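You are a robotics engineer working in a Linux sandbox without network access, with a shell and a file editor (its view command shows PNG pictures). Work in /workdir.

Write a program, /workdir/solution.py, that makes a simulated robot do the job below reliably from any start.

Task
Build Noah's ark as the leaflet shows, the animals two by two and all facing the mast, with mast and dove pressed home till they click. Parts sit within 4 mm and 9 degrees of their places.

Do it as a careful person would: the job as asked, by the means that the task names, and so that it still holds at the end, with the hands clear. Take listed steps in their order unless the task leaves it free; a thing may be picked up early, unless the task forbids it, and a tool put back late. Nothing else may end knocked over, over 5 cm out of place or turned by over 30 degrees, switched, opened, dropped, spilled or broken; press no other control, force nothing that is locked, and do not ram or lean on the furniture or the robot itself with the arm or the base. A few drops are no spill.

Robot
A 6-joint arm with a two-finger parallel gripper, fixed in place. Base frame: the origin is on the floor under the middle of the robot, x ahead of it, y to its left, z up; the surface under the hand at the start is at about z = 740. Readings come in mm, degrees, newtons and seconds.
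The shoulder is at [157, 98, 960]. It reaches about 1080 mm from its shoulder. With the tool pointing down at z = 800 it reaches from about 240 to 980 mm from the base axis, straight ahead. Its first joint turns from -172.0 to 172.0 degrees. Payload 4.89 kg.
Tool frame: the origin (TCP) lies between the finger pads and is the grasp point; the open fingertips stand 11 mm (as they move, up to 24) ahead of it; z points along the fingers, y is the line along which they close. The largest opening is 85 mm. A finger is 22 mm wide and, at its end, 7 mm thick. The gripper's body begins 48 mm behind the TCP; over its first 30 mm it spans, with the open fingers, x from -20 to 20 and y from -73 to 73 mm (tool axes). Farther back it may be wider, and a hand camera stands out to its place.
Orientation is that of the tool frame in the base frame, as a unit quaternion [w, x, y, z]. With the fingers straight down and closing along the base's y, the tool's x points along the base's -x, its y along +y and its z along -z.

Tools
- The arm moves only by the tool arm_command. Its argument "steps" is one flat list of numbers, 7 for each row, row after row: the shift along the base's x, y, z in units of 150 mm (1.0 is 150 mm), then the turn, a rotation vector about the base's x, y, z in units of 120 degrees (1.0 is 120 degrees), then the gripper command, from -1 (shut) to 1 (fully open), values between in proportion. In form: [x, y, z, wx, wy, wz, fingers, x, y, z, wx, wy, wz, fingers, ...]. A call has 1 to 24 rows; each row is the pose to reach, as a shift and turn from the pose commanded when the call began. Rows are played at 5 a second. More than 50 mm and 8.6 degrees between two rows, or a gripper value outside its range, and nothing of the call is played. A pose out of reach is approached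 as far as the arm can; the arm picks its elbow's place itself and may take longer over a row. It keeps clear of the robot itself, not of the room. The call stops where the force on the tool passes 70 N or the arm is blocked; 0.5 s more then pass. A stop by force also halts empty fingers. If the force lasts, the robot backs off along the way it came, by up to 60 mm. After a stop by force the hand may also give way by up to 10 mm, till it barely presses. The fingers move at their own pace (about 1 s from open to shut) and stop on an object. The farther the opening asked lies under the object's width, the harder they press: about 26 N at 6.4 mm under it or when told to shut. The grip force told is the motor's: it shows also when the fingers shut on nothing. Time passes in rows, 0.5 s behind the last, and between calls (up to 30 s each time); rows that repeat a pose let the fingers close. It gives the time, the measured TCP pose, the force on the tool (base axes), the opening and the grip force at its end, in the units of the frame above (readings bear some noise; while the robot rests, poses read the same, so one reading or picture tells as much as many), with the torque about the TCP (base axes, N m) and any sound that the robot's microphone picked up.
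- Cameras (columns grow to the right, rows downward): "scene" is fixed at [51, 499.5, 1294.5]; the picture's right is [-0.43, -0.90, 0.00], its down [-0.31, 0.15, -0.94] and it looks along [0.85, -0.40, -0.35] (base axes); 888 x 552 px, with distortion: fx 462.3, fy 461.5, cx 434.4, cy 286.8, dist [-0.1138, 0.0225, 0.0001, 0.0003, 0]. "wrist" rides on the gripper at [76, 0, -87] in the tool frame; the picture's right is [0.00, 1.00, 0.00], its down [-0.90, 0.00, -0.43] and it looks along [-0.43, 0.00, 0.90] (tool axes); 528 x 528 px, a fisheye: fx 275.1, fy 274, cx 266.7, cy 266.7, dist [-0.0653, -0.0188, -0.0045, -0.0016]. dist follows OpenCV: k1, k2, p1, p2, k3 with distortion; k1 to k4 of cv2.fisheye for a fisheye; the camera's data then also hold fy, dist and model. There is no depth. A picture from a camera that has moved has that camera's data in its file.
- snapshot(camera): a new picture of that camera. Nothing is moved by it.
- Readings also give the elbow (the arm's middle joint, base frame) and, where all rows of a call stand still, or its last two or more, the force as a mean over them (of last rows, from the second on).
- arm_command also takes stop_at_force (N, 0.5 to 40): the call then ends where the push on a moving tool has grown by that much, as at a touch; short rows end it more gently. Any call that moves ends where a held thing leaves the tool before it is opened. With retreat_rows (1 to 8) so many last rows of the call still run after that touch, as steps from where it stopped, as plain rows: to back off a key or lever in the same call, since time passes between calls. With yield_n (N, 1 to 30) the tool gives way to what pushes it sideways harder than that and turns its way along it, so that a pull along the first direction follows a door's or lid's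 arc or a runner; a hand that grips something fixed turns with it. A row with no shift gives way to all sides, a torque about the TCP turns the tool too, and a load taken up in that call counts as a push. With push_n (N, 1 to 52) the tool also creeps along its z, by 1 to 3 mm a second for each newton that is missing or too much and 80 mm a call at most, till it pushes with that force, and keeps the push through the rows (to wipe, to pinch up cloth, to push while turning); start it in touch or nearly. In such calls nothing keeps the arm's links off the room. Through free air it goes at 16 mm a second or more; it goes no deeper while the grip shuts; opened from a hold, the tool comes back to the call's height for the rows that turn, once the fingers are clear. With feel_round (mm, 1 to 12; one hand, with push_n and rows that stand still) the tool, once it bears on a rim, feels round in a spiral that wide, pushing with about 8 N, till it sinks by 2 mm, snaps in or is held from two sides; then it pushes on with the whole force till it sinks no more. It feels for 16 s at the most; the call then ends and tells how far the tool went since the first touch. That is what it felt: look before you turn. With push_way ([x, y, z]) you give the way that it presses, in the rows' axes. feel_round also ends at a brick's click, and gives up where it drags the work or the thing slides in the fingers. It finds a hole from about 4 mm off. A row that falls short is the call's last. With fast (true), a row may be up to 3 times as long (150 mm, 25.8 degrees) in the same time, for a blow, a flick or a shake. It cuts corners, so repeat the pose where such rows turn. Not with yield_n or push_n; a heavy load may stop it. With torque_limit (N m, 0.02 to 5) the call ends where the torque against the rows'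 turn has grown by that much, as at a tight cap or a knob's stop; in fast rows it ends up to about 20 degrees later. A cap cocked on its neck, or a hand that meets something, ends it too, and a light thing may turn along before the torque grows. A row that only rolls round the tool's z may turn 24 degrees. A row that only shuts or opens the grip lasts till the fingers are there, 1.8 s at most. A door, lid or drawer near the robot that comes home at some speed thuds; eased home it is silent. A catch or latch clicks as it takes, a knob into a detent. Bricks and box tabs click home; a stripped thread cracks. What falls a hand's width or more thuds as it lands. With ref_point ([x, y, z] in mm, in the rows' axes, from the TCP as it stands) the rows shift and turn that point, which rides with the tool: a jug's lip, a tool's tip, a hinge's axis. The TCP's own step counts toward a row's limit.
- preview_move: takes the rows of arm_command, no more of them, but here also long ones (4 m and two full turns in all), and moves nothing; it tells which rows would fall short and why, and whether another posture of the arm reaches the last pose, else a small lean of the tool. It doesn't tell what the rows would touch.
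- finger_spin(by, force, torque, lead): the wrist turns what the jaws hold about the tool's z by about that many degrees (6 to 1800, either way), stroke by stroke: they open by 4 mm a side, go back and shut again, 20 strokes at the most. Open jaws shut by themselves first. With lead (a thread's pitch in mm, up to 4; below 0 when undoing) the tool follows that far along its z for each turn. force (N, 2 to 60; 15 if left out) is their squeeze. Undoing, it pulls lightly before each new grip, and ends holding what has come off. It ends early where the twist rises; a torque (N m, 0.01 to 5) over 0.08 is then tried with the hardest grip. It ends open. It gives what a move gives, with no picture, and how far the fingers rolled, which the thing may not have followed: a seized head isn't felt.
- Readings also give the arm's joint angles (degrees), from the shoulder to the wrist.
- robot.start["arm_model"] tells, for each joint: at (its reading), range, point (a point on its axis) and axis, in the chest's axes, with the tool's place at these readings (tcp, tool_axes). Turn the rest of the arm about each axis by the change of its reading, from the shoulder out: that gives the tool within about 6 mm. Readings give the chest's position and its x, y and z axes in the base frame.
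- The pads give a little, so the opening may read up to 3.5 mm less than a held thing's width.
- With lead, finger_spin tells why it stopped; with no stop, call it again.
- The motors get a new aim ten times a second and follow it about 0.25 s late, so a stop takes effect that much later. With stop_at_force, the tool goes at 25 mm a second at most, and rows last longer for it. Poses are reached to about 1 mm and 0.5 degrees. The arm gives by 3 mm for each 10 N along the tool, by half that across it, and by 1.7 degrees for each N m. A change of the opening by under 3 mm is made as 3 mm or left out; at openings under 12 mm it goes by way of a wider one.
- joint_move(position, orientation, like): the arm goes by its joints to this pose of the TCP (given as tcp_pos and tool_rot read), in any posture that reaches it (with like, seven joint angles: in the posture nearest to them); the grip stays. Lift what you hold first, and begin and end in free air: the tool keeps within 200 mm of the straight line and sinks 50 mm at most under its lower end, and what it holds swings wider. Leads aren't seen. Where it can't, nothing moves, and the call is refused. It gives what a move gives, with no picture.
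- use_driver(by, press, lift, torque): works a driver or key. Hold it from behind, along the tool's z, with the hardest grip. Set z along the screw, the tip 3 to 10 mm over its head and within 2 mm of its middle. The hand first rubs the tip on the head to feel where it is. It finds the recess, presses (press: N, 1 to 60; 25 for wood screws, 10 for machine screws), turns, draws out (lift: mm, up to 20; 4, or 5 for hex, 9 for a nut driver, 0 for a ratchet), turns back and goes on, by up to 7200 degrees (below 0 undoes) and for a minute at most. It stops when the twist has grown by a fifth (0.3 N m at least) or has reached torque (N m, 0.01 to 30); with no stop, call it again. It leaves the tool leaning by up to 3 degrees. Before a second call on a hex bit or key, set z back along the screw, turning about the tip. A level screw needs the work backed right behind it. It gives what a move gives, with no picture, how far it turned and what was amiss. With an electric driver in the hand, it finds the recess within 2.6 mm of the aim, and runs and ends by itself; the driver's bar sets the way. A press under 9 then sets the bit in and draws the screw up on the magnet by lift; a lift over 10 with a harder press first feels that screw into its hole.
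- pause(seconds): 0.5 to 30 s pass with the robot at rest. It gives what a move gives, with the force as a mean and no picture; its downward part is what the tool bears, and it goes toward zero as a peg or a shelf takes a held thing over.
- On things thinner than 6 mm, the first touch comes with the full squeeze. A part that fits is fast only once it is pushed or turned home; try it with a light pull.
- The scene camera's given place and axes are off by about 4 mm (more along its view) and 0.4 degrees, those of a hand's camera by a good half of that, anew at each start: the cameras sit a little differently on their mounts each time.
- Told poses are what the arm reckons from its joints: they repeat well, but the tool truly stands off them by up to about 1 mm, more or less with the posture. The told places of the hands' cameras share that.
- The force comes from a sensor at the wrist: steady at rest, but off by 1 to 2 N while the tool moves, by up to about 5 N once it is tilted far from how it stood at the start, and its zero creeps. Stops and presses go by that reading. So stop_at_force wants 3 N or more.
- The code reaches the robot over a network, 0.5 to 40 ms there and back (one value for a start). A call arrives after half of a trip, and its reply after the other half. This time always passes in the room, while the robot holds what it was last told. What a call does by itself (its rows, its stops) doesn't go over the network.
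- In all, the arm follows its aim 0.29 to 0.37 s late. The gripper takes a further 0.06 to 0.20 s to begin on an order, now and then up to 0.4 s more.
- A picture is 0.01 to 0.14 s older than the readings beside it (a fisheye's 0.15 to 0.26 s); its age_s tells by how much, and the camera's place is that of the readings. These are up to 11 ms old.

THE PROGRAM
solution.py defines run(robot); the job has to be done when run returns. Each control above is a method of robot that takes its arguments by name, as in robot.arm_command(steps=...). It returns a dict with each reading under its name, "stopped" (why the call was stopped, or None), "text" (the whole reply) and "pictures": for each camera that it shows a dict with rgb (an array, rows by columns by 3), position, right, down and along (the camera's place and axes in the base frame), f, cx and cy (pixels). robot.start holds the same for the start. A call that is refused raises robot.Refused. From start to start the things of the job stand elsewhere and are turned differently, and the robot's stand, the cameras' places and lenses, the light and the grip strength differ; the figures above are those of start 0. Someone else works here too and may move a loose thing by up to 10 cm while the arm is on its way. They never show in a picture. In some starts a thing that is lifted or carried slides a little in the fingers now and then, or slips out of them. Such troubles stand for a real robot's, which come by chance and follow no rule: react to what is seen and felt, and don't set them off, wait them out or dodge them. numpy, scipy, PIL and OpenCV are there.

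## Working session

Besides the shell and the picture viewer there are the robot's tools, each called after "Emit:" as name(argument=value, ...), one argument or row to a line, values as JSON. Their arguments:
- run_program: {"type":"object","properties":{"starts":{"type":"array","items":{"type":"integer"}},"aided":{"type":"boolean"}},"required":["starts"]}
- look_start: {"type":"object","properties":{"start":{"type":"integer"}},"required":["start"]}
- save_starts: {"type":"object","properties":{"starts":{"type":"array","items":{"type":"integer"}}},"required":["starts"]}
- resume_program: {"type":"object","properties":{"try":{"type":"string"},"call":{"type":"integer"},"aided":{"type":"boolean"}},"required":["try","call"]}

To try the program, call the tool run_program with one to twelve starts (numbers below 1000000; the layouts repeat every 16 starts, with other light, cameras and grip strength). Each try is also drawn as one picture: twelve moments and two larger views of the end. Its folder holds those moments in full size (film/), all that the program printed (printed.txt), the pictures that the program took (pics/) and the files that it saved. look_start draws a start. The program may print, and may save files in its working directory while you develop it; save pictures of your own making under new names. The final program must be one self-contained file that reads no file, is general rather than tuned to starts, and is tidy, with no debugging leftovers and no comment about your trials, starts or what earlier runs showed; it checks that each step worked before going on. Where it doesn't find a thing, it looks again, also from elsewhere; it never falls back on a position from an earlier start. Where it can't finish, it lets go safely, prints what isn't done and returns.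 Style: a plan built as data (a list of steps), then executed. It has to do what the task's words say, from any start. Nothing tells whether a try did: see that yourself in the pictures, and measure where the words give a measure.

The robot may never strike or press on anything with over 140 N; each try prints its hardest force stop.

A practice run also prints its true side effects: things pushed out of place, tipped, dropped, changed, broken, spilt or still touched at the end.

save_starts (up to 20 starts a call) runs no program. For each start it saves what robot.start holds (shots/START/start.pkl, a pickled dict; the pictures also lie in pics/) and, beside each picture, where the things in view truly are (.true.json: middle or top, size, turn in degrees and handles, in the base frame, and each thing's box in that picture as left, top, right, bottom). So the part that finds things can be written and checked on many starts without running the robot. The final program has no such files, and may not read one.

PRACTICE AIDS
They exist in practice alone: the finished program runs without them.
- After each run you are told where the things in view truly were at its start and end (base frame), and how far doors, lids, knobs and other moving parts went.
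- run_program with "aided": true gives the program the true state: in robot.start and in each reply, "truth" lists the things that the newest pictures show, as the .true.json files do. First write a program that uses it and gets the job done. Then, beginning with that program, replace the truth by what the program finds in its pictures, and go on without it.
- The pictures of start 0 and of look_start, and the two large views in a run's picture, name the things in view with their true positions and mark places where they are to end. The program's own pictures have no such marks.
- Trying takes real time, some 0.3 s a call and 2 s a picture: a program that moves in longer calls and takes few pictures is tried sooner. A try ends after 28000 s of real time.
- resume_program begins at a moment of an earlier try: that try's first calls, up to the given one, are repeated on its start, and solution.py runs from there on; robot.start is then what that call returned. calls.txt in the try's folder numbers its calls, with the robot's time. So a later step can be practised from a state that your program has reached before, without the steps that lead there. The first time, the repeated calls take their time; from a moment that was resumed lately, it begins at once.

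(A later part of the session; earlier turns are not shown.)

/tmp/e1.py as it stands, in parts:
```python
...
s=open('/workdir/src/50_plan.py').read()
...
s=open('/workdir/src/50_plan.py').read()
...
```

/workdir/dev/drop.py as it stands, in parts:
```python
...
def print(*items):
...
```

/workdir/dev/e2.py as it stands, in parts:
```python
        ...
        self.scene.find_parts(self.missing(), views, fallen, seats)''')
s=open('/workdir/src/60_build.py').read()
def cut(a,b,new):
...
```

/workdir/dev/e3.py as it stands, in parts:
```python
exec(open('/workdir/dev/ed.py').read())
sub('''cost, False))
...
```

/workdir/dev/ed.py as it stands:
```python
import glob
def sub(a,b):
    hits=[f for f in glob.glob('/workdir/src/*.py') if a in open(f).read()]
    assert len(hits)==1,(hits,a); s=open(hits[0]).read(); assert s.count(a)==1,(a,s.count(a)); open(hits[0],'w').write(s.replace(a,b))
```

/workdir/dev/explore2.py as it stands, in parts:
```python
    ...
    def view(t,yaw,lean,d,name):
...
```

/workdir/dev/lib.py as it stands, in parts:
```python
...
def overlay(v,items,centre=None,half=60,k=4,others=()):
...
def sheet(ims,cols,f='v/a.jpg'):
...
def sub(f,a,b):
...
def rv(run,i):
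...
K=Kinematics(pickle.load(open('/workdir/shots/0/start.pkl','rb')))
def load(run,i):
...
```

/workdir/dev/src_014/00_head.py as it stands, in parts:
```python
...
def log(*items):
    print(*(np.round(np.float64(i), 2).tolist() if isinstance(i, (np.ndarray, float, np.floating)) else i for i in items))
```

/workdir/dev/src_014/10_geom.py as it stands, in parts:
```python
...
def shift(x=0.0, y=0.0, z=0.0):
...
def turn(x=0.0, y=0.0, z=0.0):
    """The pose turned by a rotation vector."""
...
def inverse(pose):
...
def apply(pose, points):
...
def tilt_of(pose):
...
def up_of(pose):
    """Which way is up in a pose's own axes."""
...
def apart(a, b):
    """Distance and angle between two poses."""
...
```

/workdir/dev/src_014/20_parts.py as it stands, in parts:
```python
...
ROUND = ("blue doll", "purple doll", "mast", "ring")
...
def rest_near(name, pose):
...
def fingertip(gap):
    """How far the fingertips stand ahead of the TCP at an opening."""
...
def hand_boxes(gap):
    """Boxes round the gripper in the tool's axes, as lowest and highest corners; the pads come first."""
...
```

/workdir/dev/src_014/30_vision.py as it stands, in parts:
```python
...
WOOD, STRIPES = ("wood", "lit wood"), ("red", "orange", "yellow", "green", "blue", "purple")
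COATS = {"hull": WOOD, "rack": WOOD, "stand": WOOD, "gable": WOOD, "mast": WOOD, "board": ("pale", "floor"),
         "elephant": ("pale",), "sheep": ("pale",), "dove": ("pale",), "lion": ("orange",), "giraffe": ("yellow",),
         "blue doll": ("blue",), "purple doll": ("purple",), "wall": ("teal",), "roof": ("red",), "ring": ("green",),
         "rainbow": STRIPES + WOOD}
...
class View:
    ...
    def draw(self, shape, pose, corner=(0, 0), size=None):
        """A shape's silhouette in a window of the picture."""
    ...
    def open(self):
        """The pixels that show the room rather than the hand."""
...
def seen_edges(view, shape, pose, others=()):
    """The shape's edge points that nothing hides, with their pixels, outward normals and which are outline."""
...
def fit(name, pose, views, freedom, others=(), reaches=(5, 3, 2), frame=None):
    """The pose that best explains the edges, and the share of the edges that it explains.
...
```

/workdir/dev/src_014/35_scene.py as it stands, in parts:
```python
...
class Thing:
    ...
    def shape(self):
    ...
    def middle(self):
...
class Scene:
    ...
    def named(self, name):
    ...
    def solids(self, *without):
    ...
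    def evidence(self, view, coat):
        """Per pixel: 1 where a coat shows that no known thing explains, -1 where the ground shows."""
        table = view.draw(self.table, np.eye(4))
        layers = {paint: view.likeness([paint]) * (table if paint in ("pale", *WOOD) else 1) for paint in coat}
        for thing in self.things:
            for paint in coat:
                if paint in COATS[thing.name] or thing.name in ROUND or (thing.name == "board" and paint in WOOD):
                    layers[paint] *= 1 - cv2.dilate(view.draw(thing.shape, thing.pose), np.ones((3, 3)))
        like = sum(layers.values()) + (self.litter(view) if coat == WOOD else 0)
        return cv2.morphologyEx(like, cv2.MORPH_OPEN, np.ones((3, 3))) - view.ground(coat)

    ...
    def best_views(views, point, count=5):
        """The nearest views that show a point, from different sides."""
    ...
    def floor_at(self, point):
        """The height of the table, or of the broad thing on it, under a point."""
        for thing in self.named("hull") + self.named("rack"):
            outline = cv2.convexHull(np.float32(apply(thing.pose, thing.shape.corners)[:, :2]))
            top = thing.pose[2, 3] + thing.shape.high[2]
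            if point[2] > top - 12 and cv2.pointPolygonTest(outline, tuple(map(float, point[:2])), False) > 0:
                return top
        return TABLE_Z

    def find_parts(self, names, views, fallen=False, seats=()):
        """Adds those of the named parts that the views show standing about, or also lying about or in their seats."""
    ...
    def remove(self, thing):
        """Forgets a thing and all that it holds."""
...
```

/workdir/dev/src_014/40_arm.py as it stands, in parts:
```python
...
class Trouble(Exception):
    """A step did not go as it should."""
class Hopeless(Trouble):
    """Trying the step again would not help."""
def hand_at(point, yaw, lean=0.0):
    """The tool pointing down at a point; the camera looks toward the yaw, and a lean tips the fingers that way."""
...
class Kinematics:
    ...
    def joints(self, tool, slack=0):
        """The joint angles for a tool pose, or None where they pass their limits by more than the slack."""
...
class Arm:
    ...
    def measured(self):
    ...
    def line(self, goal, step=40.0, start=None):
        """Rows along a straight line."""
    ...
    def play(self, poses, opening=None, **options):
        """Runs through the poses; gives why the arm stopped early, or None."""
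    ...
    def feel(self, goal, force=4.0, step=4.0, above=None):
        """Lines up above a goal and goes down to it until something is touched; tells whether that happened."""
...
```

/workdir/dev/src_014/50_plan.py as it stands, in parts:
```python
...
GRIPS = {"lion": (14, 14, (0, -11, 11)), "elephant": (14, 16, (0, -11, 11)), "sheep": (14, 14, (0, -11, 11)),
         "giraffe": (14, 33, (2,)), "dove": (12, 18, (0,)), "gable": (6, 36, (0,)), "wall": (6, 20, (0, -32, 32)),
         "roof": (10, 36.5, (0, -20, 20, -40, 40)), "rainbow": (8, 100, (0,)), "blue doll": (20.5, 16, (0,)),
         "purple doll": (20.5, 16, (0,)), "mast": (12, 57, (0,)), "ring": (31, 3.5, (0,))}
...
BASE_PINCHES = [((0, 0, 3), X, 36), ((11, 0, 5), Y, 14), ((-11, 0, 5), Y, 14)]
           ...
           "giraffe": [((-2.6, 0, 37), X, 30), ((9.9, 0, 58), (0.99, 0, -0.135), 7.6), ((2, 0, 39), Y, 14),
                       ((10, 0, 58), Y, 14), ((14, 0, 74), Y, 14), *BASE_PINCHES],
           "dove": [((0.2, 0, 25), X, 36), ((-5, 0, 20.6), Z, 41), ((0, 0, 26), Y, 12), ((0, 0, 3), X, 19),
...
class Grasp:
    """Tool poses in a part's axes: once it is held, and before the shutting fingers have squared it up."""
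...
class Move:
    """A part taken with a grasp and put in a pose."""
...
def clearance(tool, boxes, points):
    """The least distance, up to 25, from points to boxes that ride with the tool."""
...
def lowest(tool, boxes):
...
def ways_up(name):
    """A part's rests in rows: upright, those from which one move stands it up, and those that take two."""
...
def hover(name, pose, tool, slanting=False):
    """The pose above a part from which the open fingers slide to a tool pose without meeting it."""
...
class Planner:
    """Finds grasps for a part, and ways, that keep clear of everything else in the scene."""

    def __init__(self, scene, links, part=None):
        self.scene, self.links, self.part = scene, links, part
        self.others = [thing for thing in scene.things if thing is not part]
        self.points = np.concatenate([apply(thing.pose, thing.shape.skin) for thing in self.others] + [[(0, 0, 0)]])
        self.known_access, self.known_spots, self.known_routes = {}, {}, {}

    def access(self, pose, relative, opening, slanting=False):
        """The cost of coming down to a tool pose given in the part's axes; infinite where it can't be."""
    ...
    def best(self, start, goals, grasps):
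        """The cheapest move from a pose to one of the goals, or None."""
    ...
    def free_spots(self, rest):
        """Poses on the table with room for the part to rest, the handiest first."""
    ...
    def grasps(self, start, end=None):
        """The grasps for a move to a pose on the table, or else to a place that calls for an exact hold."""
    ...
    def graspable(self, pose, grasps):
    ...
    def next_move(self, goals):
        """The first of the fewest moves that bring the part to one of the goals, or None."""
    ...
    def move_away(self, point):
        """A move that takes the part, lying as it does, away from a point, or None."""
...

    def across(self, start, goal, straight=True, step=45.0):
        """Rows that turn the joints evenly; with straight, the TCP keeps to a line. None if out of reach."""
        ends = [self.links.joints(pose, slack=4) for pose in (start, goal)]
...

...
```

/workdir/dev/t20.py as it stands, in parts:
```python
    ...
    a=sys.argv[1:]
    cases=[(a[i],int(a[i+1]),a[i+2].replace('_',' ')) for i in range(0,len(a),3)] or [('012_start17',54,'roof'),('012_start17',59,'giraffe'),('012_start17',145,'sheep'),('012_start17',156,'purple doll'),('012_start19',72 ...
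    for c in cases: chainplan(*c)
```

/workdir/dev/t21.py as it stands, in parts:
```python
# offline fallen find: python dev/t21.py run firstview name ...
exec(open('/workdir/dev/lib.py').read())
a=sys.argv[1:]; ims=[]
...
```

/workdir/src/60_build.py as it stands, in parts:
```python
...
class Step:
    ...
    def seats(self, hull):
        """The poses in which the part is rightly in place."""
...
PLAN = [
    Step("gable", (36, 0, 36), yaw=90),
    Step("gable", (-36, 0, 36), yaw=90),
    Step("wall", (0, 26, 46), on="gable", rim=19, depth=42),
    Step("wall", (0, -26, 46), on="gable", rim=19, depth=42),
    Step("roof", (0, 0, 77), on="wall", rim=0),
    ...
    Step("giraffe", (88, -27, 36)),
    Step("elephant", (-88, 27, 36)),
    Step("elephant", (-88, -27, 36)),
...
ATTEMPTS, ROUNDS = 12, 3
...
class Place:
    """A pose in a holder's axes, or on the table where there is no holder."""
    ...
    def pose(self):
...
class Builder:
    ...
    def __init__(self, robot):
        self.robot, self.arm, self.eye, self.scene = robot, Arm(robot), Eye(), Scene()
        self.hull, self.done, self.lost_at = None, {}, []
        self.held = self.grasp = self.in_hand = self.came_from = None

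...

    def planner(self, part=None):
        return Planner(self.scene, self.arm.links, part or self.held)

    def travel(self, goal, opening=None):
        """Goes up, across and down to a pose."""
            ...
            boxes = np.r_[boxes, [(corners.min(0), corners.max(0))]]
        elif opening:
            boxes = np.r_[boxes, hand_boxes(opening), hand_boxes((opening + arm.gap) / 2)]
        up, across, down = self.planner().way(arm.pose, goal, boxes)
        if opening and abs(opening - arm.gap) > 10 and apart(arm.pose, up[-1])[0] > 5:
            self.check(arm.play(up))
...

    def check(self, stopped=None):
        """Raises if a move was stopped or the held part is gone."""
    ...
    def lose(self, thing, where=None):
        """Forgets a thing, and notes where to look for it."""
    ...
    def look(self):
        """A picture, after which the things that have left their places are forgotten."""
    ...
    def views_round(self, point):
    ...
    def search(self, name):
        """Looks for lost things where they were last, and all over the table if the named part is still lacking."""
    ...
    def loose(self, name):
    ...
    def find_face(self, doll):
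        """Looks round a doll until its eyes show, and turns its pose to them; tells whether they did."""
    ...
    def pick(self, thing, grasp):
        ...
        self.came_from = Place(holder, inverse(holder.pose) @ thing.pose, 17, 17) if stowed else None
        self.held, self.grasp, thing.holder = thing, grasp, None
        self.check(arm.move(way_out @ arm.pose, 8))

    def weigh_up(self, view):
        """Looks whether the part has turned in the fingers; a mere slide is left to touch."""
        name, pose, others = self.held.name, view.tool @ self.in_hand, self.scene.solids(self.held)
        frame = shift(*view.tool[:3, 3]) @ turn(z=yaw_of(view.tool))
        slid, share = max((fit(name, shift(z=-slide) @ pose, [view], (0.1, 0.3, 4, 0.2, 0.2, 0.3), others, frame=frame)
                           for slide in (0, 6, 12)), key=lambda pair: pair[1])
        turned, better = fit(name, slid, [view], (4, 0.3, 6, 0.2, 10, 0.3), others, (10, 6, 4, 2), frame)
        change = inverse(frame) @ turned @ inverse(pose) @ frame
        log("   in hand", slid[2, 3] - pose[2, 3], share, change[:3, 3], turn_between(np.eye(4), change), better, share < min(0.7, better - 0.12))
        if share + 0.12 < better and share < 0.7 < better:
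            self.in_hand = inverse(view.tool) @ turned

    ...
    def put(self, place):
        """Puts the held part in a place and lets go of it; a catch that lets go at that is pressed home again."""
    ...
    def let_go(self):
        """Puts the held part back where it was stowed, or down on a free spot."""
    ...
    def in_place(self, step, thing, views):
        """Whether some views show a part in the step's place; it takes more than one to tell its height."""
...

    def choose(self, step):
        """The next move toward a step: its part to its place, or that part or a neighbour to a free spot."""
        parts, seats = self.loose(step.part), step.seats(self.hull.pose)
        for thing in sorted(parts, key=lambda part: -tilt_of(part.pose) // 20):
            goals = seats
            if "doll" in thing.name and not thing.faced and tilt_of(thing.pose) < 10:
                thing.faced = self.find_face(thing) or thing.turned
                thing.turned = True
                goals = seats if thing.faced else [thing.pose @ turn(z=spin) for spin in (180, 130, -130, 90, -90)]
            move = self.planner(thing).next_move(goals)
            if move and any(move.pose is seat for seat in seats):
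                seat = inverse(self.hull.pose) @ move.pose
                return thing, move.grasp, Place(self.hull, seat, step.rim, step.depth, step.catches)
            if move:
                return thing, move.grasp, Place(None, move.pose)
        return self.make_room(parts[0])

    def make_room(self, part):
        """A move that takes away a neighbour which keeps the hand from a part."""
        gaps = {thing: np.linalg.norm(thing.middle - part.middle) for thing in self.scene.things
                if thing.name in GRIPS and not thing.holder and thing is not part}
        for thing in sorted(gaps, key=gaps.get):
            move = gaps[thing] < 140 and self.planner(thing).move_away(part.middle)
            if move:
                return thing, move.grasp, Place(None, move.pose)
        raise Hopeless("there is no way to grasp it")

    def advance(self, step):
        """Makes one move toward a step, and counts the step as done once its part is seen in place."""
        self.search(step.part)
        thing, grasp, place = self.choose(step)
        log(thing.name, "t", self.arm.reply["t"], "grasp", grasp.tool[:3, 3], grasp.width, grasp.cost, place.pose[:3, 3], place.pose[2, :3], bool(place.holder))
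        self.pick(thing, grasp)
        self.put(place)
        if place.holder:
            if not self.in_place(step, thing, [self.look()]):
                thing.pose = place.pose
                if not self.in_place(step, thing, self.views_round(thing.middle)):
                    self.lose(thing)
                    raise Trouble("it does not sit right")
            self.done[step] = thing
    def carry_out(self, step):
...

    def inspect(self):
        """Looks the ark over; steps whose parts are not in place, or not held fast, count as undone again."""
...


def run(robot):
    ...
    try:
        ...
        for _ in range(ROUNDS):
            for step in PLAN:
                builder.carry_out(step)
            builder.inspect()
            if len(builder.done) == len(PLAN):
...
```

View /workdir/v/a.jpg

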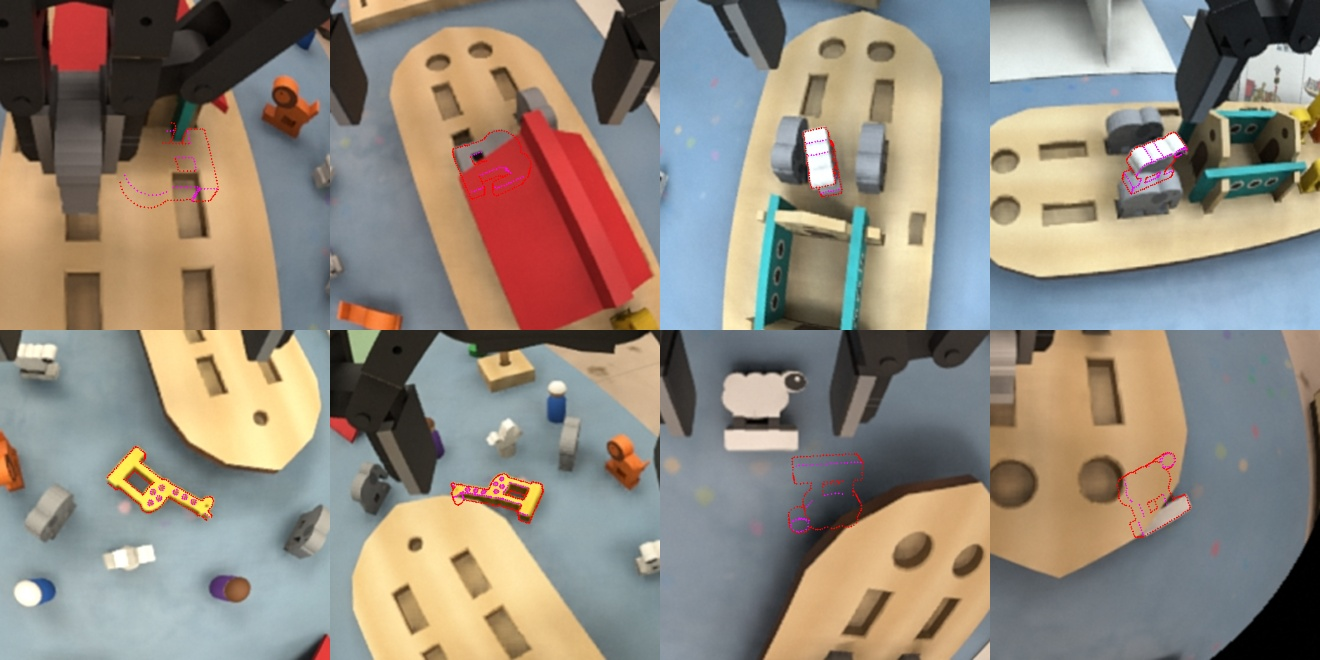

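```bash
cd /workdir && cat > /tmp/a.py <<'E'
exec(open('/workdir/dev/lib.py').read())
for run,i,name in (('013_start17',88,'elephant'),('013_start20',132,'sheep'),('013_start22',36,'giraffe'),('012_start17',145,'sheep')):
    sc=load(run,i); hull=sc.things[0]
    th=[t for t in sc.named(name) if t.holder is not hull][-1]
    P=Planner(sc,K,th)
    print(run,name,[[up_of(r) for r in row] for row in ways_up(name)].__repr__().replace('np.float64',''))
    for rest in chain(*ways_up(name)):
        g=P.grasps(th.pose,rest); ok=[x for x in g if P.access(th.pose,x.approach,x.opening,x.slanting)<np.inf]
        print('  ',np.array(up_of(rest)),len(g),len(ok),[(x.width,round(x.cost)) for x in ok[:5]],len(P.free_spots(rest)))
    st=[s for s in PLAN if s.part==name]
    print('  goal',[bool(P.best(s.seats(hull.pose)[0],s.seats(hull.pose),P.grasps(s.seats(hull.pose)[0]))) for s in st],[(t.name,apply(inverse(hull.pose),t.middle).round().tolist()) for t in sc.things if t.holder is not hull and np.linalg.norm(t.middle-hull.middle)<150])
E
timeout 300 python /tmp/a.py
```

```text
013_start17 elephant [[((0.0), (0.0), (1.0))], [((0.0), (-1.0), (0.0)), ((0.0), (1.0), (0.0)), ((0.996), (0.0), (0.091)), ((-0.998), (0.0), (-0.068))], [((0.087), (0.0), (-0.996)), ((0.551), (0.0), (-0.834))]]
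   [0. 0. 1.] 8 0 [] 84
   [ 0. -1.  0.] 188 0 [] 84
   [0. 1. 0.] 0 0 [] 84
   [1.   0.   0.09] 8 0 [] 84
   [-1.    0.   -0.07] 14 0 [] 84
   [ 0.09  0.   -1.  ] 10 0 [] 84
   [ 0.55  0.   -0.83] 6 0 [] 84
  goal [True, True] [('hull', [0.0, 0.0, 23.0]), ('lion', [7.0, -140.0, 24.0]), ('elephant', [-69.0, -14.0, 53.0])]
013_start20 sheep [[((0.0), (0.0), (1.0))], [((0.0), (-1.0), (0.0)), ((0.0), (1.0), (0.0)), ((1.0), (0.0), (0.023)), ((-0.995), (0.0), (0.1))], [((0.044), (0.0), (-0.999)), ((0.616), (0.0), (-0.788))]]
   [0. 0. 1.] 338 0 [] 84
   [ 0. -1.  0.] 8 0 [] 84
   [0. 1. 0.] 8 0 [] 84
   [1.   0.   0.02] 56 0 [] 84
   [-0.99  0.    0.1 ] 84 0 [] 84
   [ 0.04  0.   -1.  ] 0 0 [] 84
   [ 0.62  0.   -0.79] 0 0 [] 84
  goal [True, True] [('hull', [0.0, 0.0, 23.0]), ('sheep', [-79.0, -4.0, 68.0])]
013_start22 giraffe [[((0.0), (0.0), (1.0))], [((0.0), (-1.0), (0.0)), ((0.0), (1.0), (0.0)), ((-0.998), (0.0), (0.067)), ((1.0), (0.0), (-0.013))], [((0.857), (0.0), (-0.515))]]
   [0. 0. 1.] 26 0 [] 84
   [ 0. -1.  0.] 0 0 [] 84
   [0. 1. 0.] 140 0 [] 84
   [-1.    0.    0.07] 0 0 [] 84
   [ 1.    0.   -0.01] 0 0 [] 84
   [ 0.86  0.   -0.52] 0 0 [] 84
  goal [True, True] [('hull', [0.0, 0.0, 23.0]), ('gable', [-59.0, -82.0, 24.0])]
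012_start17 sheep [[((0.0), (0.0), (1.0))], [((0.0), (-1.0), (0.0)), ((0.0), (1.0), (0.0)), ((1.0), (0.0), (0.023)), ((-0.995), (0.0), (0.1))], [((0.044), (0.0), (-0.999)), ((0.616), (0.0), (-0.788))]]
   [0. 0. 1.] 8 0 [] 84
   [ 0. -1.  0.] 142 3 [(36, 14), (36, 14), (36, 16)] 84
   [0. 1. 0.] 0 0 [] 84
   [1.   0.   0.02] 2 0 [] 84
   [-0.99  0.    0.1 ] 8 0 [] 84
   [ 0.04  0.   -1.  ] 8 2 [(36, 16), (36, 17)] 84
   [ 0.62  0.   -0.79] 6 1 [(36, 17)] 84
  goal [True, True] [('hull', [0.0, 0.0, 23.0])]
```

```bash
cd /workdir && cat > /tmp/a.py <<'E'
exec(open('/workdir/dev/lib.py').read())
run,i,name='013_start22',36,'giraffe'
sc=load(run,i); hull=sc.things[0]
th=[t for t in sc.named(name) if t.holder is not hull][-1]
P=Planner(sc,K,th); print(th.pose)
g=P.grasps(th.pose,rest_near(name,th.pose))
for x in g[:14]:
    tool=th.pose@x.approach; b=hand_boxes(x.opening)
    print(x.width,x.opening,round(x.cost,1),tool[:3,2],K.joints(tool) is not None,round(lowest(tool,b)-740,1),[(t.name,round(clearance(tool,b,apply(t.pose,t.shape.skin)),1)) for t in P.others if clearance(tool,b,apply(t.pose,t.shape.skin))<2])
print([(t.name,t.middle.round().tolist()) for t in sc.things if np.linalg.norm(t.middle-th.middle)<130])
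E
timeout 300 python /tmp/a.py; timeout 200 python dev/t20.py 012_start17 145 sheep
```

```text
[[  0.15  -0.     0.99 765.74]
 [  0.99   0.    -0.15 257.2 ]
 [ -0.     1.     0.   747.03]
 [  0.     0.     0.     1.  ]]
30 42.0 3.0 [ 0. -0. -1.] True 4.3 [('hull', 0.5)]
30 42.0 3.0 [ 0. -0. -1.] True 4.3 [('hull', 0.5)]
30 42.0 4.1 [ 0.15 -0.02 -0.99] True 2.7 [('hull', 0.0)]
30 42.0 4.1 [-0.15  0.02 -0.99] True 2.7 [('hull', 0.0)]
30 42.0 4.1 [ 0.15 -0.02 -0.99] True 2.7 [('hull', 0.0)]
30 42.0 4.1 [-0.15  0.02 -0.99] True 2.7 [('hull', 0.0)]
7.6 19.6 4.2 [-0.02  0.   -1.  ] True 2.9 [('hull', 0.0)]
7.6 19.6 4.2 [ 0.02 -0.   -1.  ] False 2.9 [('hull', 0.0)]
7.6 19.6 5.0 [ 0.14 -0.   -0.99] True 1.7 [('hull', 0.0)]
7.6 19.6 5.0 [-0.14  0.   -0.99] False 1.7 [('hull', 0.0)]
30 42.0 5.2 [ 0.31 -0.05 -0.95] True 3.2 [('hull', 0.0)]
30 42.0 5.2 [ 0.31 -0.05 -0.95] True 3.2 [('hull', 0.0)]
30 42.0 5.2 [-0.31  0.05 -0.95] True 3.2 [('hull', 0.0)]
30 42.0 5.2 [-0.31  0.05 -0.95] True 3.2 [('hull', 0.0)]
[('blue doll', [770.0, 132.0, 767.0]), ('purple doll', [890.0, 209.0, 767.0]), ('elephant', [745.0, 190.0, 764.0]), ('elephant', [933.0, 278.0, 764.0]), ('giraffe', [808.0, 253.0, 747.0]), ('dove', [812.0, 194.0, 761.0])]
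012_start17 sheep [616.  83. 740.] [ 0. -0.  1.] (1.4s w14 c0/0 [679. 300.] up[-0. -0.  1.])
012_start17 sheep [561. 270. 747.] [ 0. -1.  0.] (0.7s w36 c16/26 [501. 270.] up[ 0. -1.  0.]) (0.1s w41.5 c9/9 [506. 271.] up[0. 0. 1.]) (0.0s w14 c0/0 [679. 300.] up[-0. -0.  1.])
```

```bash
cd /workdir && python dev/dr.py 015 x | cut -c1-420 | grep -v "^recovered\|^==" | grep -v "place is not" | head -30
```

```text
OK  giraffe:w14c0->SEAT | #33 | STOP stopped in row 10: the held thing left the tool; the commanded pose is now the measured one 0 None | LOST giraffe [451,350,901] | #34 .. LOST elephant [713,73,764] | #36 found giraffe [327,274,747] -6 [0,1,0] 0.97 | #37 .. found elephant [713,74,764] -10 [0,0,1] 0.86 | giraffe:w8c21->[418,375,740][0,0,1] | #40 | #41 | giraffe:w14c0->SEAT | #42 | #43 | #44 | placed giraffe [-0.69,-
OK  elephant:w14c0->SEAT | #54 | STOP stopped in row 5: the held thing left the tool; the commanded pose is now the measured one 0 None | LOST elephant [714,74,871] | #55 .. found elephant [730,70,764] -11 [0,0,1] 0.86 | elephant:w14c0->SEAT | #58 | #59 | #60 | placed elephant [-1.4,-0.6,0.04] 2.1
OK  #81 | #82 | #83 | #84 | #85 | blue doll:w20c1.5->SEAT | #86 | STOP stopped in row 6: the held thing left the tool; the commanded pose is now the measured one 0 thud | LOST blue doll [891,-135,887] | #87 .. found blue doll [948,-186,750] -26 [1,0,0] 0.94 | blue doll:w54c1.1->[786,-7,750][1,0,0] | #90 | STOP stopped in row 7: the held thing left the tool; the commanded pose is now the measured one 0 thud | LOST blu
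OK  ring:w31c0->SEAT | #109 LOST ring [920,59,748] | !! ring: it is not where it was seen | #110 .. found ring [964,148,748] -0.95 [0,0,1] 1 | ring:w31c1.5->SEAT | #113 | #114 | #115 | placed ring [0.41,0.36,0] 0.48
OK  ring:w31c0->SEAT | #70 | STOP stopped in row 5: the held thing left the tool; the commanded pose is now the measured one 0 None | LOST ring [891,-192,901] | #71 .. found ring [890,-192,748] -2.8 [0,0,1] 1 | ring:w31c0->SEAT | #74 | #75 | #76 | placed ring [0.58,-0.17,0] 0.58
OK  sheep:w14c0->SEAT | #156 | LOST sheep [714,519,811] | STOP stopped in row 1: the held thing left the tool; the commanded pose is now the measured one 0 None | #157 .. found sheep [705,527,803] -46 [0.88,0,0.47] 0.79 | sheep:w14c6->[636,321,740][0,0,1] | #160 | #161 | sheep:w14c0->SEAT | #162 | #163 | #164 | placed sheep [0.16,-0.29,0.01] 0.47
OK  ring:w31c0->SEAT | #68 LOST ring [848,-274,748] | !! ring: it is not where it was seen | #69 .. found ring [863,-192,748] 4 [0,0,1] 1 | ring:w31c0->SEAT | #72 | #73 | #74 | placed ring [0.26,0.28,0] 0.41
8 0
```

```bash
cd /workdir && cat > /tmp/e.py <<'E'
exec(open('/workdir/dev/ed.py').read())
sub('''((10, 0, 58), Y, 14), ((14, 0, 74), Y, 14), *BASE_PINCHES],''','''((10, 0, 58), Y, 14), ((14, 0, 74), Y, 14), ((-9, 0, 23.2), Z, 46.4), *BASE_PINCHES],''')
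sub('''    def __init__(self, scene, links, part=None):
        self.scene, self.links, self.part = scene, links, part
        self.others = [thing for thing in scene.things if thing is not part]''','''    def __init__(self, scene, links, part=None, ignored=()):
        self.scene, self.links, self.part = scene, links, part
        self.others = [thing for thing in scene.things if thing not in (part, *ignored)]''')
sub('''    def across(self, start, goal, straight=True, step=45.0):''','''    def drag(self):
        """A move in which the shut fingers press on the part and draw it to where it can be grasped, or None."""
        name, start, scene = self.part.name, self.part.pose, self.scene
        skin, others = apply(start, self.part.shape.skin), cKDTree(self.points)
        top = skin[skin[:, 2] > skin[:, 2].max() - 1.5]
        for length, heading in product((30, 55, 80), range(0, 360, 30)):
            way = turn(z=heading)[:3, 0]
            end = shift(*way * length) @ start
            gaps = [others.query(skin + way * so_far + 4 * Z)[0].min() for so_far in range(0, length + 1, 5)]
            level = scene.floor_at(self.part.middle) == scene.floor_at(self.part.middle + way * (length + 12))
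            if level and min(gaps) >= min(gaps[0], 2) and self.graspable(end, self.grasps(end, rest_near(name, end))):
                for point, lean, yaw in product(top[np.argsort(-top @ way)][len(top) // 6::8], (0, 20, 40), range(0, 360, 30)):
                    tool = inverse(start) @ hand_at(point, yaw, lean) @ shift(-9 * (lean > 0), 0, -fingertip(0))
                    if max(self.access(pose, tool, 0) for pose in np.linspace(start, end, 4)) < np.inf:
                        return Move(0, Grasp(tool, tool, 0, 0, 0), end)
        return None

    def across(self, start, goal, straight=True, step=45.0):''')
E
python /tmp/e.py; cat > /tmp/a.py <<'E'
exec(open('/workdir/dev/lib.py').read())
t=hand_at((0,0,0),0,20); print(t[:3,:3])
for run,i,name in (('013_start17',88,'elephant'),('013_start20',132,'sheep'),('013_start22',36,'giraffe'),('012_start17',145,'sheep')):
    sc=load(run,i); hull=sc.things[0]
    th=[t for t in sc.named(name) if t.holder is not hull][-1]
    P=Planner(sc,K,th); t=time.time(); m=P.drag()
    print(run,name,round(time.time()-t,1),m and ((inverse(hull.pose)@m.pose)[:3,3]-(inverse(hull.pose)@th.pose)[:3,3],(inverse(hull.pose)@th.pose@m.grasp.tool)[:3,2:].T))
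E
timeout 300 python /tmp/a.py;  timeout 200 python dev/t20.py 013_start22 36 giraffe
```

```text
[[-0.94  0.    0.34]
 [ 0.    1.    0.  ]
 [-0.34  0.   -0.94]]
013_start17 elephant 0.3 (array([-29.46,  -5.67,  -0.04]), array([[  0.  ,  -0.  ,  -1.  ],
       [-84.82,  -5.34,  84.14]]))
013_start20 sheep 0.6 (array([-29.  ,   7.68,   0.04]), array([[ -0.  ,   0.  ,  -1.  ],
       [-69.56,   6.59, 112.03]]))
013_start22 giraffe 0.2 (array([21.25, 21.17,  0.01]), array([[  0.  ,  -0.  ,  -1.  ],
       [230.59, -68.97,  38.44]]))
012_start17 sheep 0.5 (array([-19.57,  22.73,  -0.02]), array([[   0.  ,    0.  ,   -1.  ],
       [-211.81,  -67.53,   38.  ]]))
013_start22 giraffe [766. 257. 747.] [-0.  1.  0.] (2.7s w46.4 c4/16 [618. 351.] up[0. 1. 0.]) (0.2s w30 c9/10 [598. 360.] up[0. 0. 1.]) (0.0s w14 c0/2 [757. 386.] up[-0.  0.  1.])
```

```bash
cd /workdir && cat > /tmp/e.py <<'E'
exec(open('/workdir/dev/ed.py').read())
s=open('/workdir/src/60_build.py').read()
a=s.index('    def choose(self, step):'); b=s.index('    def inspect(self):')
s=s[:a]+'''    def choose(self, step):
        """A part for a step and its next move, to its place or on the way there; None if none can be handled."""
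        for thing in sorted(self.loose(step.part), key=lambda part: -tilt_of(part.pose) // 20):
            goals = seats = step.seats(self.hull.pose)
            if "doll" in thing.name and not thing.faced and tilt_of(thing.pose) < 10:
                thing.faced = self.find_face(thing) or thing.turned
                thing.turned = True
                goals = seats if thing.faced else [thing.pose @ turn(z=spin) for spin in (180, 130, -130, 90, -90)]
            move = self.planner(thing).next_move(goals)
            if move and any(move.pose is seat for seat in seats):
                seat = inverse(self.hull.pose) @ move.pose
                return thing, move.grasp, Place(self.hull, seat, step.rim, step.depth, step.catches)
            if move:
                return thing, move.grasp, Place(None, move.pose)
        return None

    def in_the_way(self, part, goals):
        """The fewest neighbours that have to go before a part can be brought to one of the goals."""
        fixed = [thing for step, thing in self.done.items()
                 if step.catches or any(later.on == step.part for later in self.done)]
        gaps = {thing: min(apart(thing.pose, pose)[0] for pose in (part.pose, goals[0]))
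                for thing in self.scene.things if thing.name in GRIPS and thing not in (part, *fixed)}
        near = [thing for thing in gaps if gaps[thing] < 150]
        if not self.planner(part, near).next_move(goals):
            return []
        for thing in sorted(near, key=lambda other: (not other.holder, -gaps[other])):
            fewer = [other for other in near if other is not thing]
            near = fewer if self.planner(part, fewer).next_move(goals) else near
        return near

    def make_room(self, step):
        """Takes away a neighbour that keeps the hand from a step's part, or drags that part into the open."""
        part = self.loose(step.part)[0]
        neighbours = self.in_the_way(part, step.seats(self.hull.pose))
        log("in the way", [t.name for t in neighbours])
        if all(thing.holder for thing in neighbours) and self.drags[step] < 3:
            move = self.planner(part).drag()
            if move:
                self.drags[step] += 1
                return self.drag(part, move)
        for thing in neighbours:
            move = self.planner(thing).move_away(part.middle)
            if move:
                self.pick(thing, move.grasp)
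                return self.put(Place(None, move.pose))
        raise Hopeless("there is no way to grasp it")

    def advance(self, step):
        """Makes one move toward a step, and counts the step as done once its part is seen in place."""
        self.search(step.part)
        choice = self.choose(step)
        if not choice:
            return self.make_room(step)
        thing, grasp, place = choice
        log(thing.name, "t", self.arm.reply["t"], "grasp", grasp.tool[:3, 3], grasp.width, grasp.cost, place.pose[:3, 3], place.pose[2, :3], bool(place.holder))
        self.pick(thing, grasp)
        self.put(place)
        if place.holder:
            if not self.in_place(step, thing, [self.look()]):
                thing.pose = place.pose
                if not self.in_place(step, thing, self.views_round(thing.middle)):
                    self.lose(thing)
                    raise Trouble("it does not sit right")
            self.done[step] = thing

    def is_due(self, step):
        return step not in self.done and all(other in self.done for other in PLAN if other.part == step.on)

    def work_through(self):
        """Always works at the first step that is not done, until each is done or has had its attempts."""
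        attempts = dict.fromkeys(PLAN, ATTEMPTS)
        while step := next((step for step in PLAN if attempts[step] and self.is_due(step)), None):
            while attempts[step] and self.is_due(step):
                attempts[step] -= 1
                try:
                    self.advance(step)
                except Trouble as trouble:
                    print(f"{step.part}: {trouble}")
                    if self.held:
                        self.let_go()
                    if isinstance(trouble, Hopeless):
                        attempts[step] = 0

'''+s[b:]
open('/workdir/src/60_build.py','w').write(s)
sub('''            for step in PLAN:
                builder.carry_out(step)
''','''            builder.work_through()
''')
sub('''    def planner(self, part=None):
        return Planner(self.scene, self.arm.links, part or self.held)''','''    def planner(self, part=None, ignored=()):
        return Planner(self.scene, self.arm.links, part or self.held, ignored)''')
sub('''self.hull, self.done, self.lost_at = None, {}, []''','''self.hull, self.done, self.lost_at, self.drags = None, {}, [], Counter()''')
sub('''        elif opening:
            boxes''','''        elif opening is not None:
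            boxes''')
sub('''        if opening and abs(''','''        if opening is not None and abs(''')
sub('''        self.held, self.grasp, thing.holder = thing, grasp, None
        self.check(arm.move(way_out @ arm.pose, 8))
''','''        self.held, self.grasp, thing.holder = thing, grasp, None
        self.done = {step: part for step, part in self.done.items() if part is not thing}
        self.check(arm.move(way_out @ arm.pose, 8))

    def drag(self, thing, move):
        """Draws a part along under the lightly pressing fingertips."""
        arm, (start, end) = self.arm, (pose @ move.grasp.tool for pose in (thing.pose, move.pose))
        self.travel(hover(thing.name, thing.pose, start), 0)
        self.lose(thing, apply(move.pose, thing.shape.middle))
        if arm.feel(shift(z=-5) @ start, step=2.5) and apart(arm.measured, start)[0] < 5:
            arm.play([arm.pose] * 2 + arm.line(end @ inverse(start) @ arm.pose, 4), push_n=4, push_way=[0, 0, -1])
            log("dragged", arm.measured[:3, 3] - end[:3, 3], arm.force, arm.reply["stopped"])
        self.check(arm.move(shift(z=40) @ arm.pose, 10))
''')
E
python /tmp/e.py; python --version; cat > /tmp/a.py <<'E'
exec(open('/workdir/dev/lib.py').read())
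run,i,name='013_start19',114,'dove'
vs=[rv(run,i+k) for k in range(3)]; sc=load(run,i+2); hull=sc.things[0]
J=sc.judge
def judge(n,p,im,f):
    q,t=J(n,p,im,f); print('  j',apply(inverse(hull.pose),apply(p,t.shape.middle)),p[2,:3],'->',apply(inverse(hull.pose),t.middle),t.pose[2,:3],round(q,2)) if q>0.45 else 0; return q,t
sc.judge=judge
Pk=sc.peaks
def peaks(*a):
    for p in Pk(*a): print('peak',apply(inverse(hull.pose),p)); yield p
sc.peaks=peaks
sc.find_parts([name],vs,True,[])
ims=[v.rgb[::-1,::-1,::-1] for v in vs]+[cv2.cvtColor(np.uint8((sc.evidence(v,COATS[name])*v.open).clip(-1,1)*127+127)[::-1,::-1],cv2.COLOR_GRAY2BGR) for v in vs]
sheet([cv2.resize(x,(400,400)) for x in ims],3)
E
timeout 300 python /tmp/a.py | head -50
```

```text
Python 3.13.15
peak [-10.26 316.55   8.04]
peak [ -1.86 281.48  25.03]
peak [ 14.41 225.48  54.02]
peak [215.52 -42.95  70.89]
  j [188.99 -45.64  20.5 ] [0. 0. 1.] -> [188.2  -44.33  17.31] [-0.03  0.06  1.  ] 0.46
  j [181.58 -44.22  15.21] [-0.95  0.    0.32] -> [181.53 -42.32  15.21] [-0.95 -0.    0.32] 0.57
  j [208.04 -46.9   58.14] [ 0.56  0.49 -0.66] -> [209.84 -44.86  63.13] [ 0.66  0.41 -0.63] 0.49
  j [204.13 -43.56  66.1 ] [-0.54  0.31  0.78] -> [203.44 -41.09  68.9 ] [-0.46  0.11  0.88] 0.45
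  j [206.4  -44.73  62.83] [-0.85  0.46 -0.25] -> [206.69 -42.54  66.01] [-0.83  0.25 -0.5 ] 0.58
  j [209.5  -46.18  63.46] [-0.71 -0.42 -0.57] -> [211.01 -44.57  65.75] [-0.79 -0.12 -0.6 ] 0.51
  j [206.52 -47.24  63.02] [ 0.72 -0.57 -0.41] -> [207.06 -44.09  65.43] [ 0.64 -0.43 -0.63] 0.56
peak [  6.52 246.42   8.02]
  j [ 15.75 226.95  15.37] [-0.56  0.   -0.83] -> [ 12.12 241.72  15.38] [-0.56 -0.   -0.83] 0.47
  j [ 15.75 226.95  17.91] [ 0.94  0.   -0.33] -> [ 13.54 235.85  20.35] [ 0.85  0.04 -0.53] 0.46
```

View /workdir/v/a.jpg

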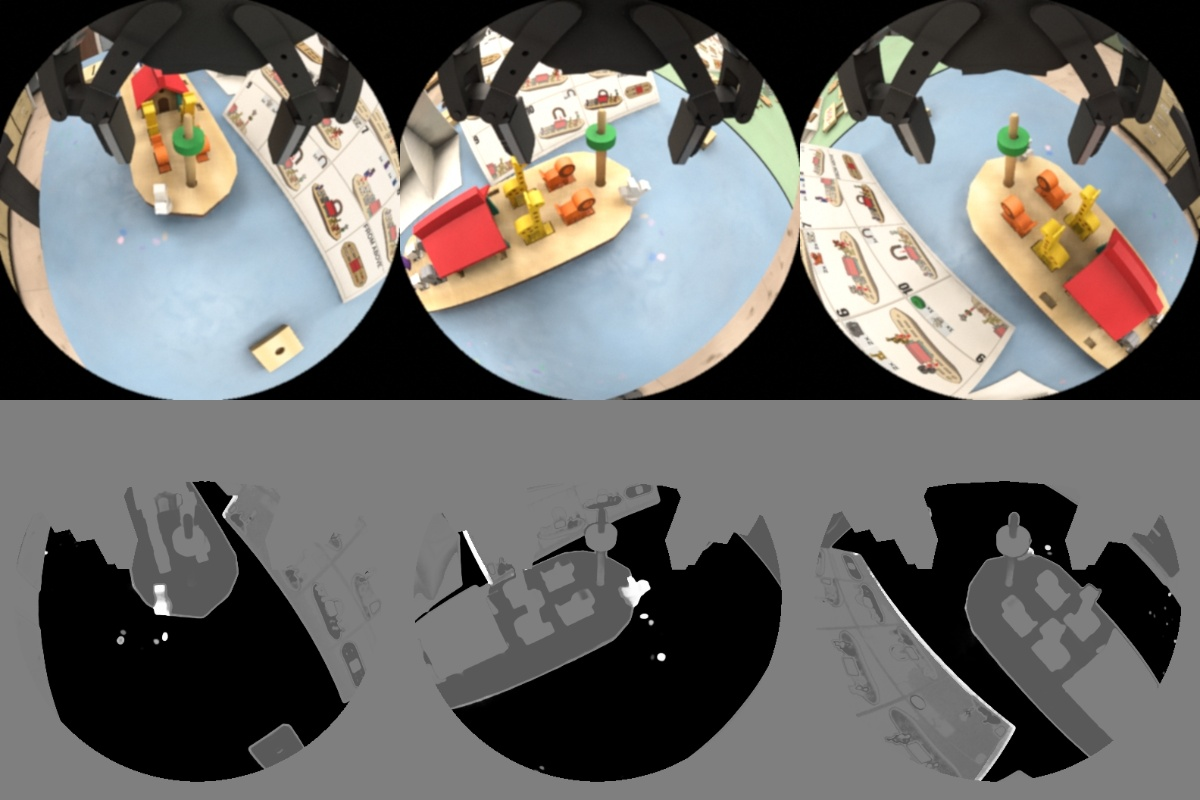

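```bash
cd /workdir && cat > /tmp/e.py <<'E'
exec(open('/workdir/dev/ed.py').read())
sub('''            if point[2] > top - 12 and cv2.pointPolygonTest(outline, tuple(map(float, point[:2])), False) > 0:
''','''            overhang = -cv2.pointPolygonTest(outline, tuple(map(float, point[:2])), True)
            if point[2] > top - 12 and overhang < np.clip((point[2] - top) / 3, 0, 8):
''')
sub('''            for paint in coat:
                if paint in COATS[thing.name] or thing.name in ROUND or (thing.name == "board" and paint in WOOD):
                    layers[paint] *= 1 - cv2.dilate(view.draw(thing.shape, thing.pose), np.ones((3, 3)))
''','''            board = thing.name == "board"
            for paint in coat:
                if paint in COATS[thing.name] + WOOD * board or thing.name in ROUND:
                    layers[paint] *= 1 - cv2.dilate(view.draw(thing.shape, thing.pose), None, iterations=1 + 7 * board)
''')
E
python /tmp/e.py; timeout 400 python dev/t21.py 013_start19 114 dove 012_start19 187 rainbow
```

```text
  found dove [766.9, 146.01, 806.61] -61.45 [-0.0, 0.0, 1.0] 0.86
013_start19 dove 6.6 s truth []
012_start19 rainbow 31.8 s truth []
```

View /workdir/v/a.jpg

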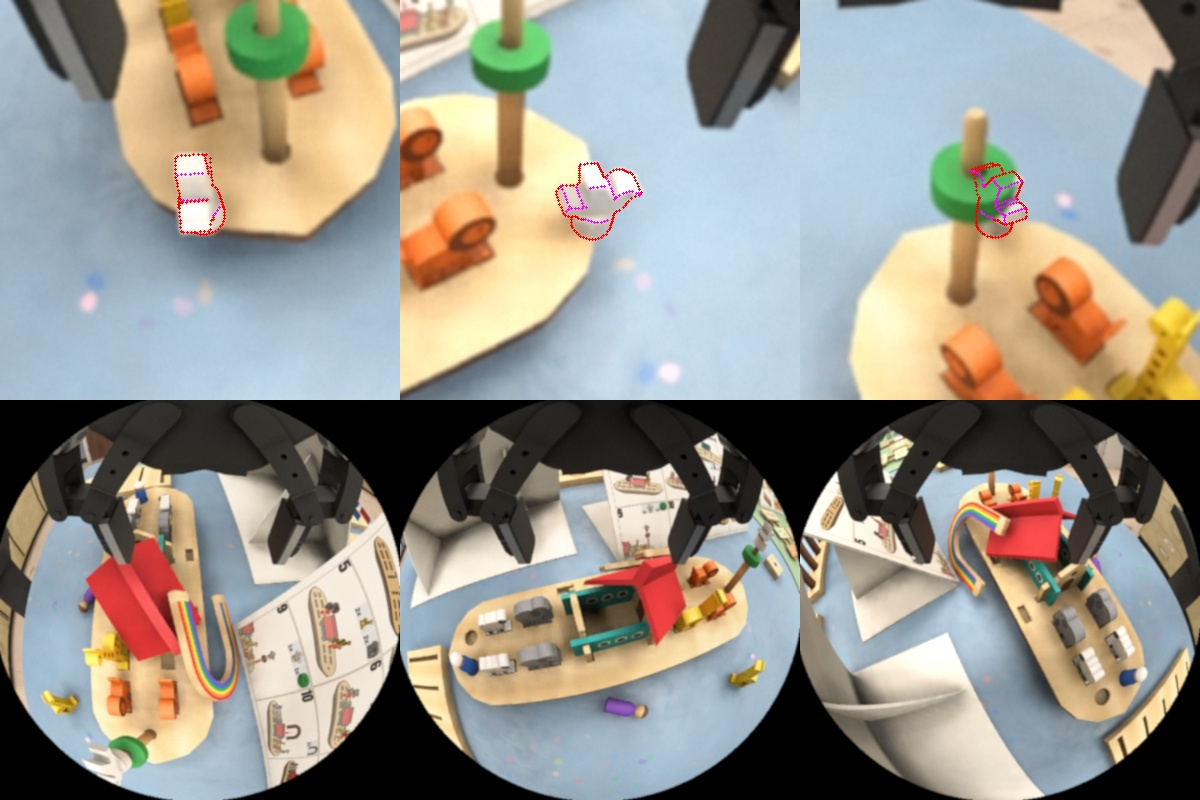

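```bash
cd /workdir && cat > /tmp/a.py <<'E'
exec(open('/workdir/dev/lib.py').read())
run,i='012_start19',187
vs=[rv(run,i+k) for k in range(3)]; sc=load(run,i+2); hull=sc.things[0]
for t in sc.things:
    if t.name in GRIPS:
        b=sc.best_views(vs,t.middle)
        p,s=fit(t.name,t.pose,b,(1,1,3,1,1,1.5),sc.solids(t),(6,3,2)); n=sum(len(seen_edges(v,t.shape,t.pose,sc.solids(t))[0]) for v in b)
        print(t.name,len(b),n,round(s,2),np.round(apart(p,t.pose),1),end='; ')
sc.remove(sc.named('roof')[0]); n=len(sc.things); t=time.time()
sc.find_parts(['roof','rainbow'],vs,True,[]); print(time.time()-t)
it=[(t.name,t.pose) for t in sc.things[n:]]
sheet([overlay(v,it,half=130,k=2) for v in vs],3)
for th in sc.things[n:]:
    st=[s for s in PLAN if s.part==th.name][0]; m=Planner(sc,K,th).next_move(st.seats(hull.pose)); print(th.name,m and (m.cost,m.grasp.width))
E
timeout 400 python /tmp/a.py | head -50
```

```text
wall 3 387 0.71 [1.  0.7]; gable 3 301 0.3 [1.9 2.1]; wall 2 370 0.47 [2.  0.4]; mast 2 136 0.95 [0.9 0.2]; lion 3 522 0.72 [1.2 1.4]; giraffe 3 659 0.54 [1.8 2.7]; elephant 3 387 0.78 [1.4 0.9]; sheep 3 447 0.76 [1.5 0.7]; sheep 3 498 0.75 [1.4 0.4]; gable 3 297 0.83 [1.2 1.4]; roof 3 1061 0.15 [1.1 1.2]; giraffe 3 800 0.74 [1.6 0.5]; elephant 2 298 0.76 [1.5 0.6]; lion 3 413 0.73 [1.  0.7]; purple doll 2 161 0.88 [1.2 0.6]; blue doll 3 206 0.81 [3.4 0.8]; ring 2 181 0.97 [1.7 0.7]; dove 1 112 0.8 [0.5 0.3];   found roof [687.11, 309.98, 839.03] 164.89 [0.55, -0.01, 0.84] 0.9
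  found rainbow [764.65, 326.11, 791.71] -107.24 [0.79, -0.56, -0.23] 0.69
28.720086097717285
roof (np.float64(7.782096549884059), 10)
rainbow (np.float64(42.22627835695094), 21)
```

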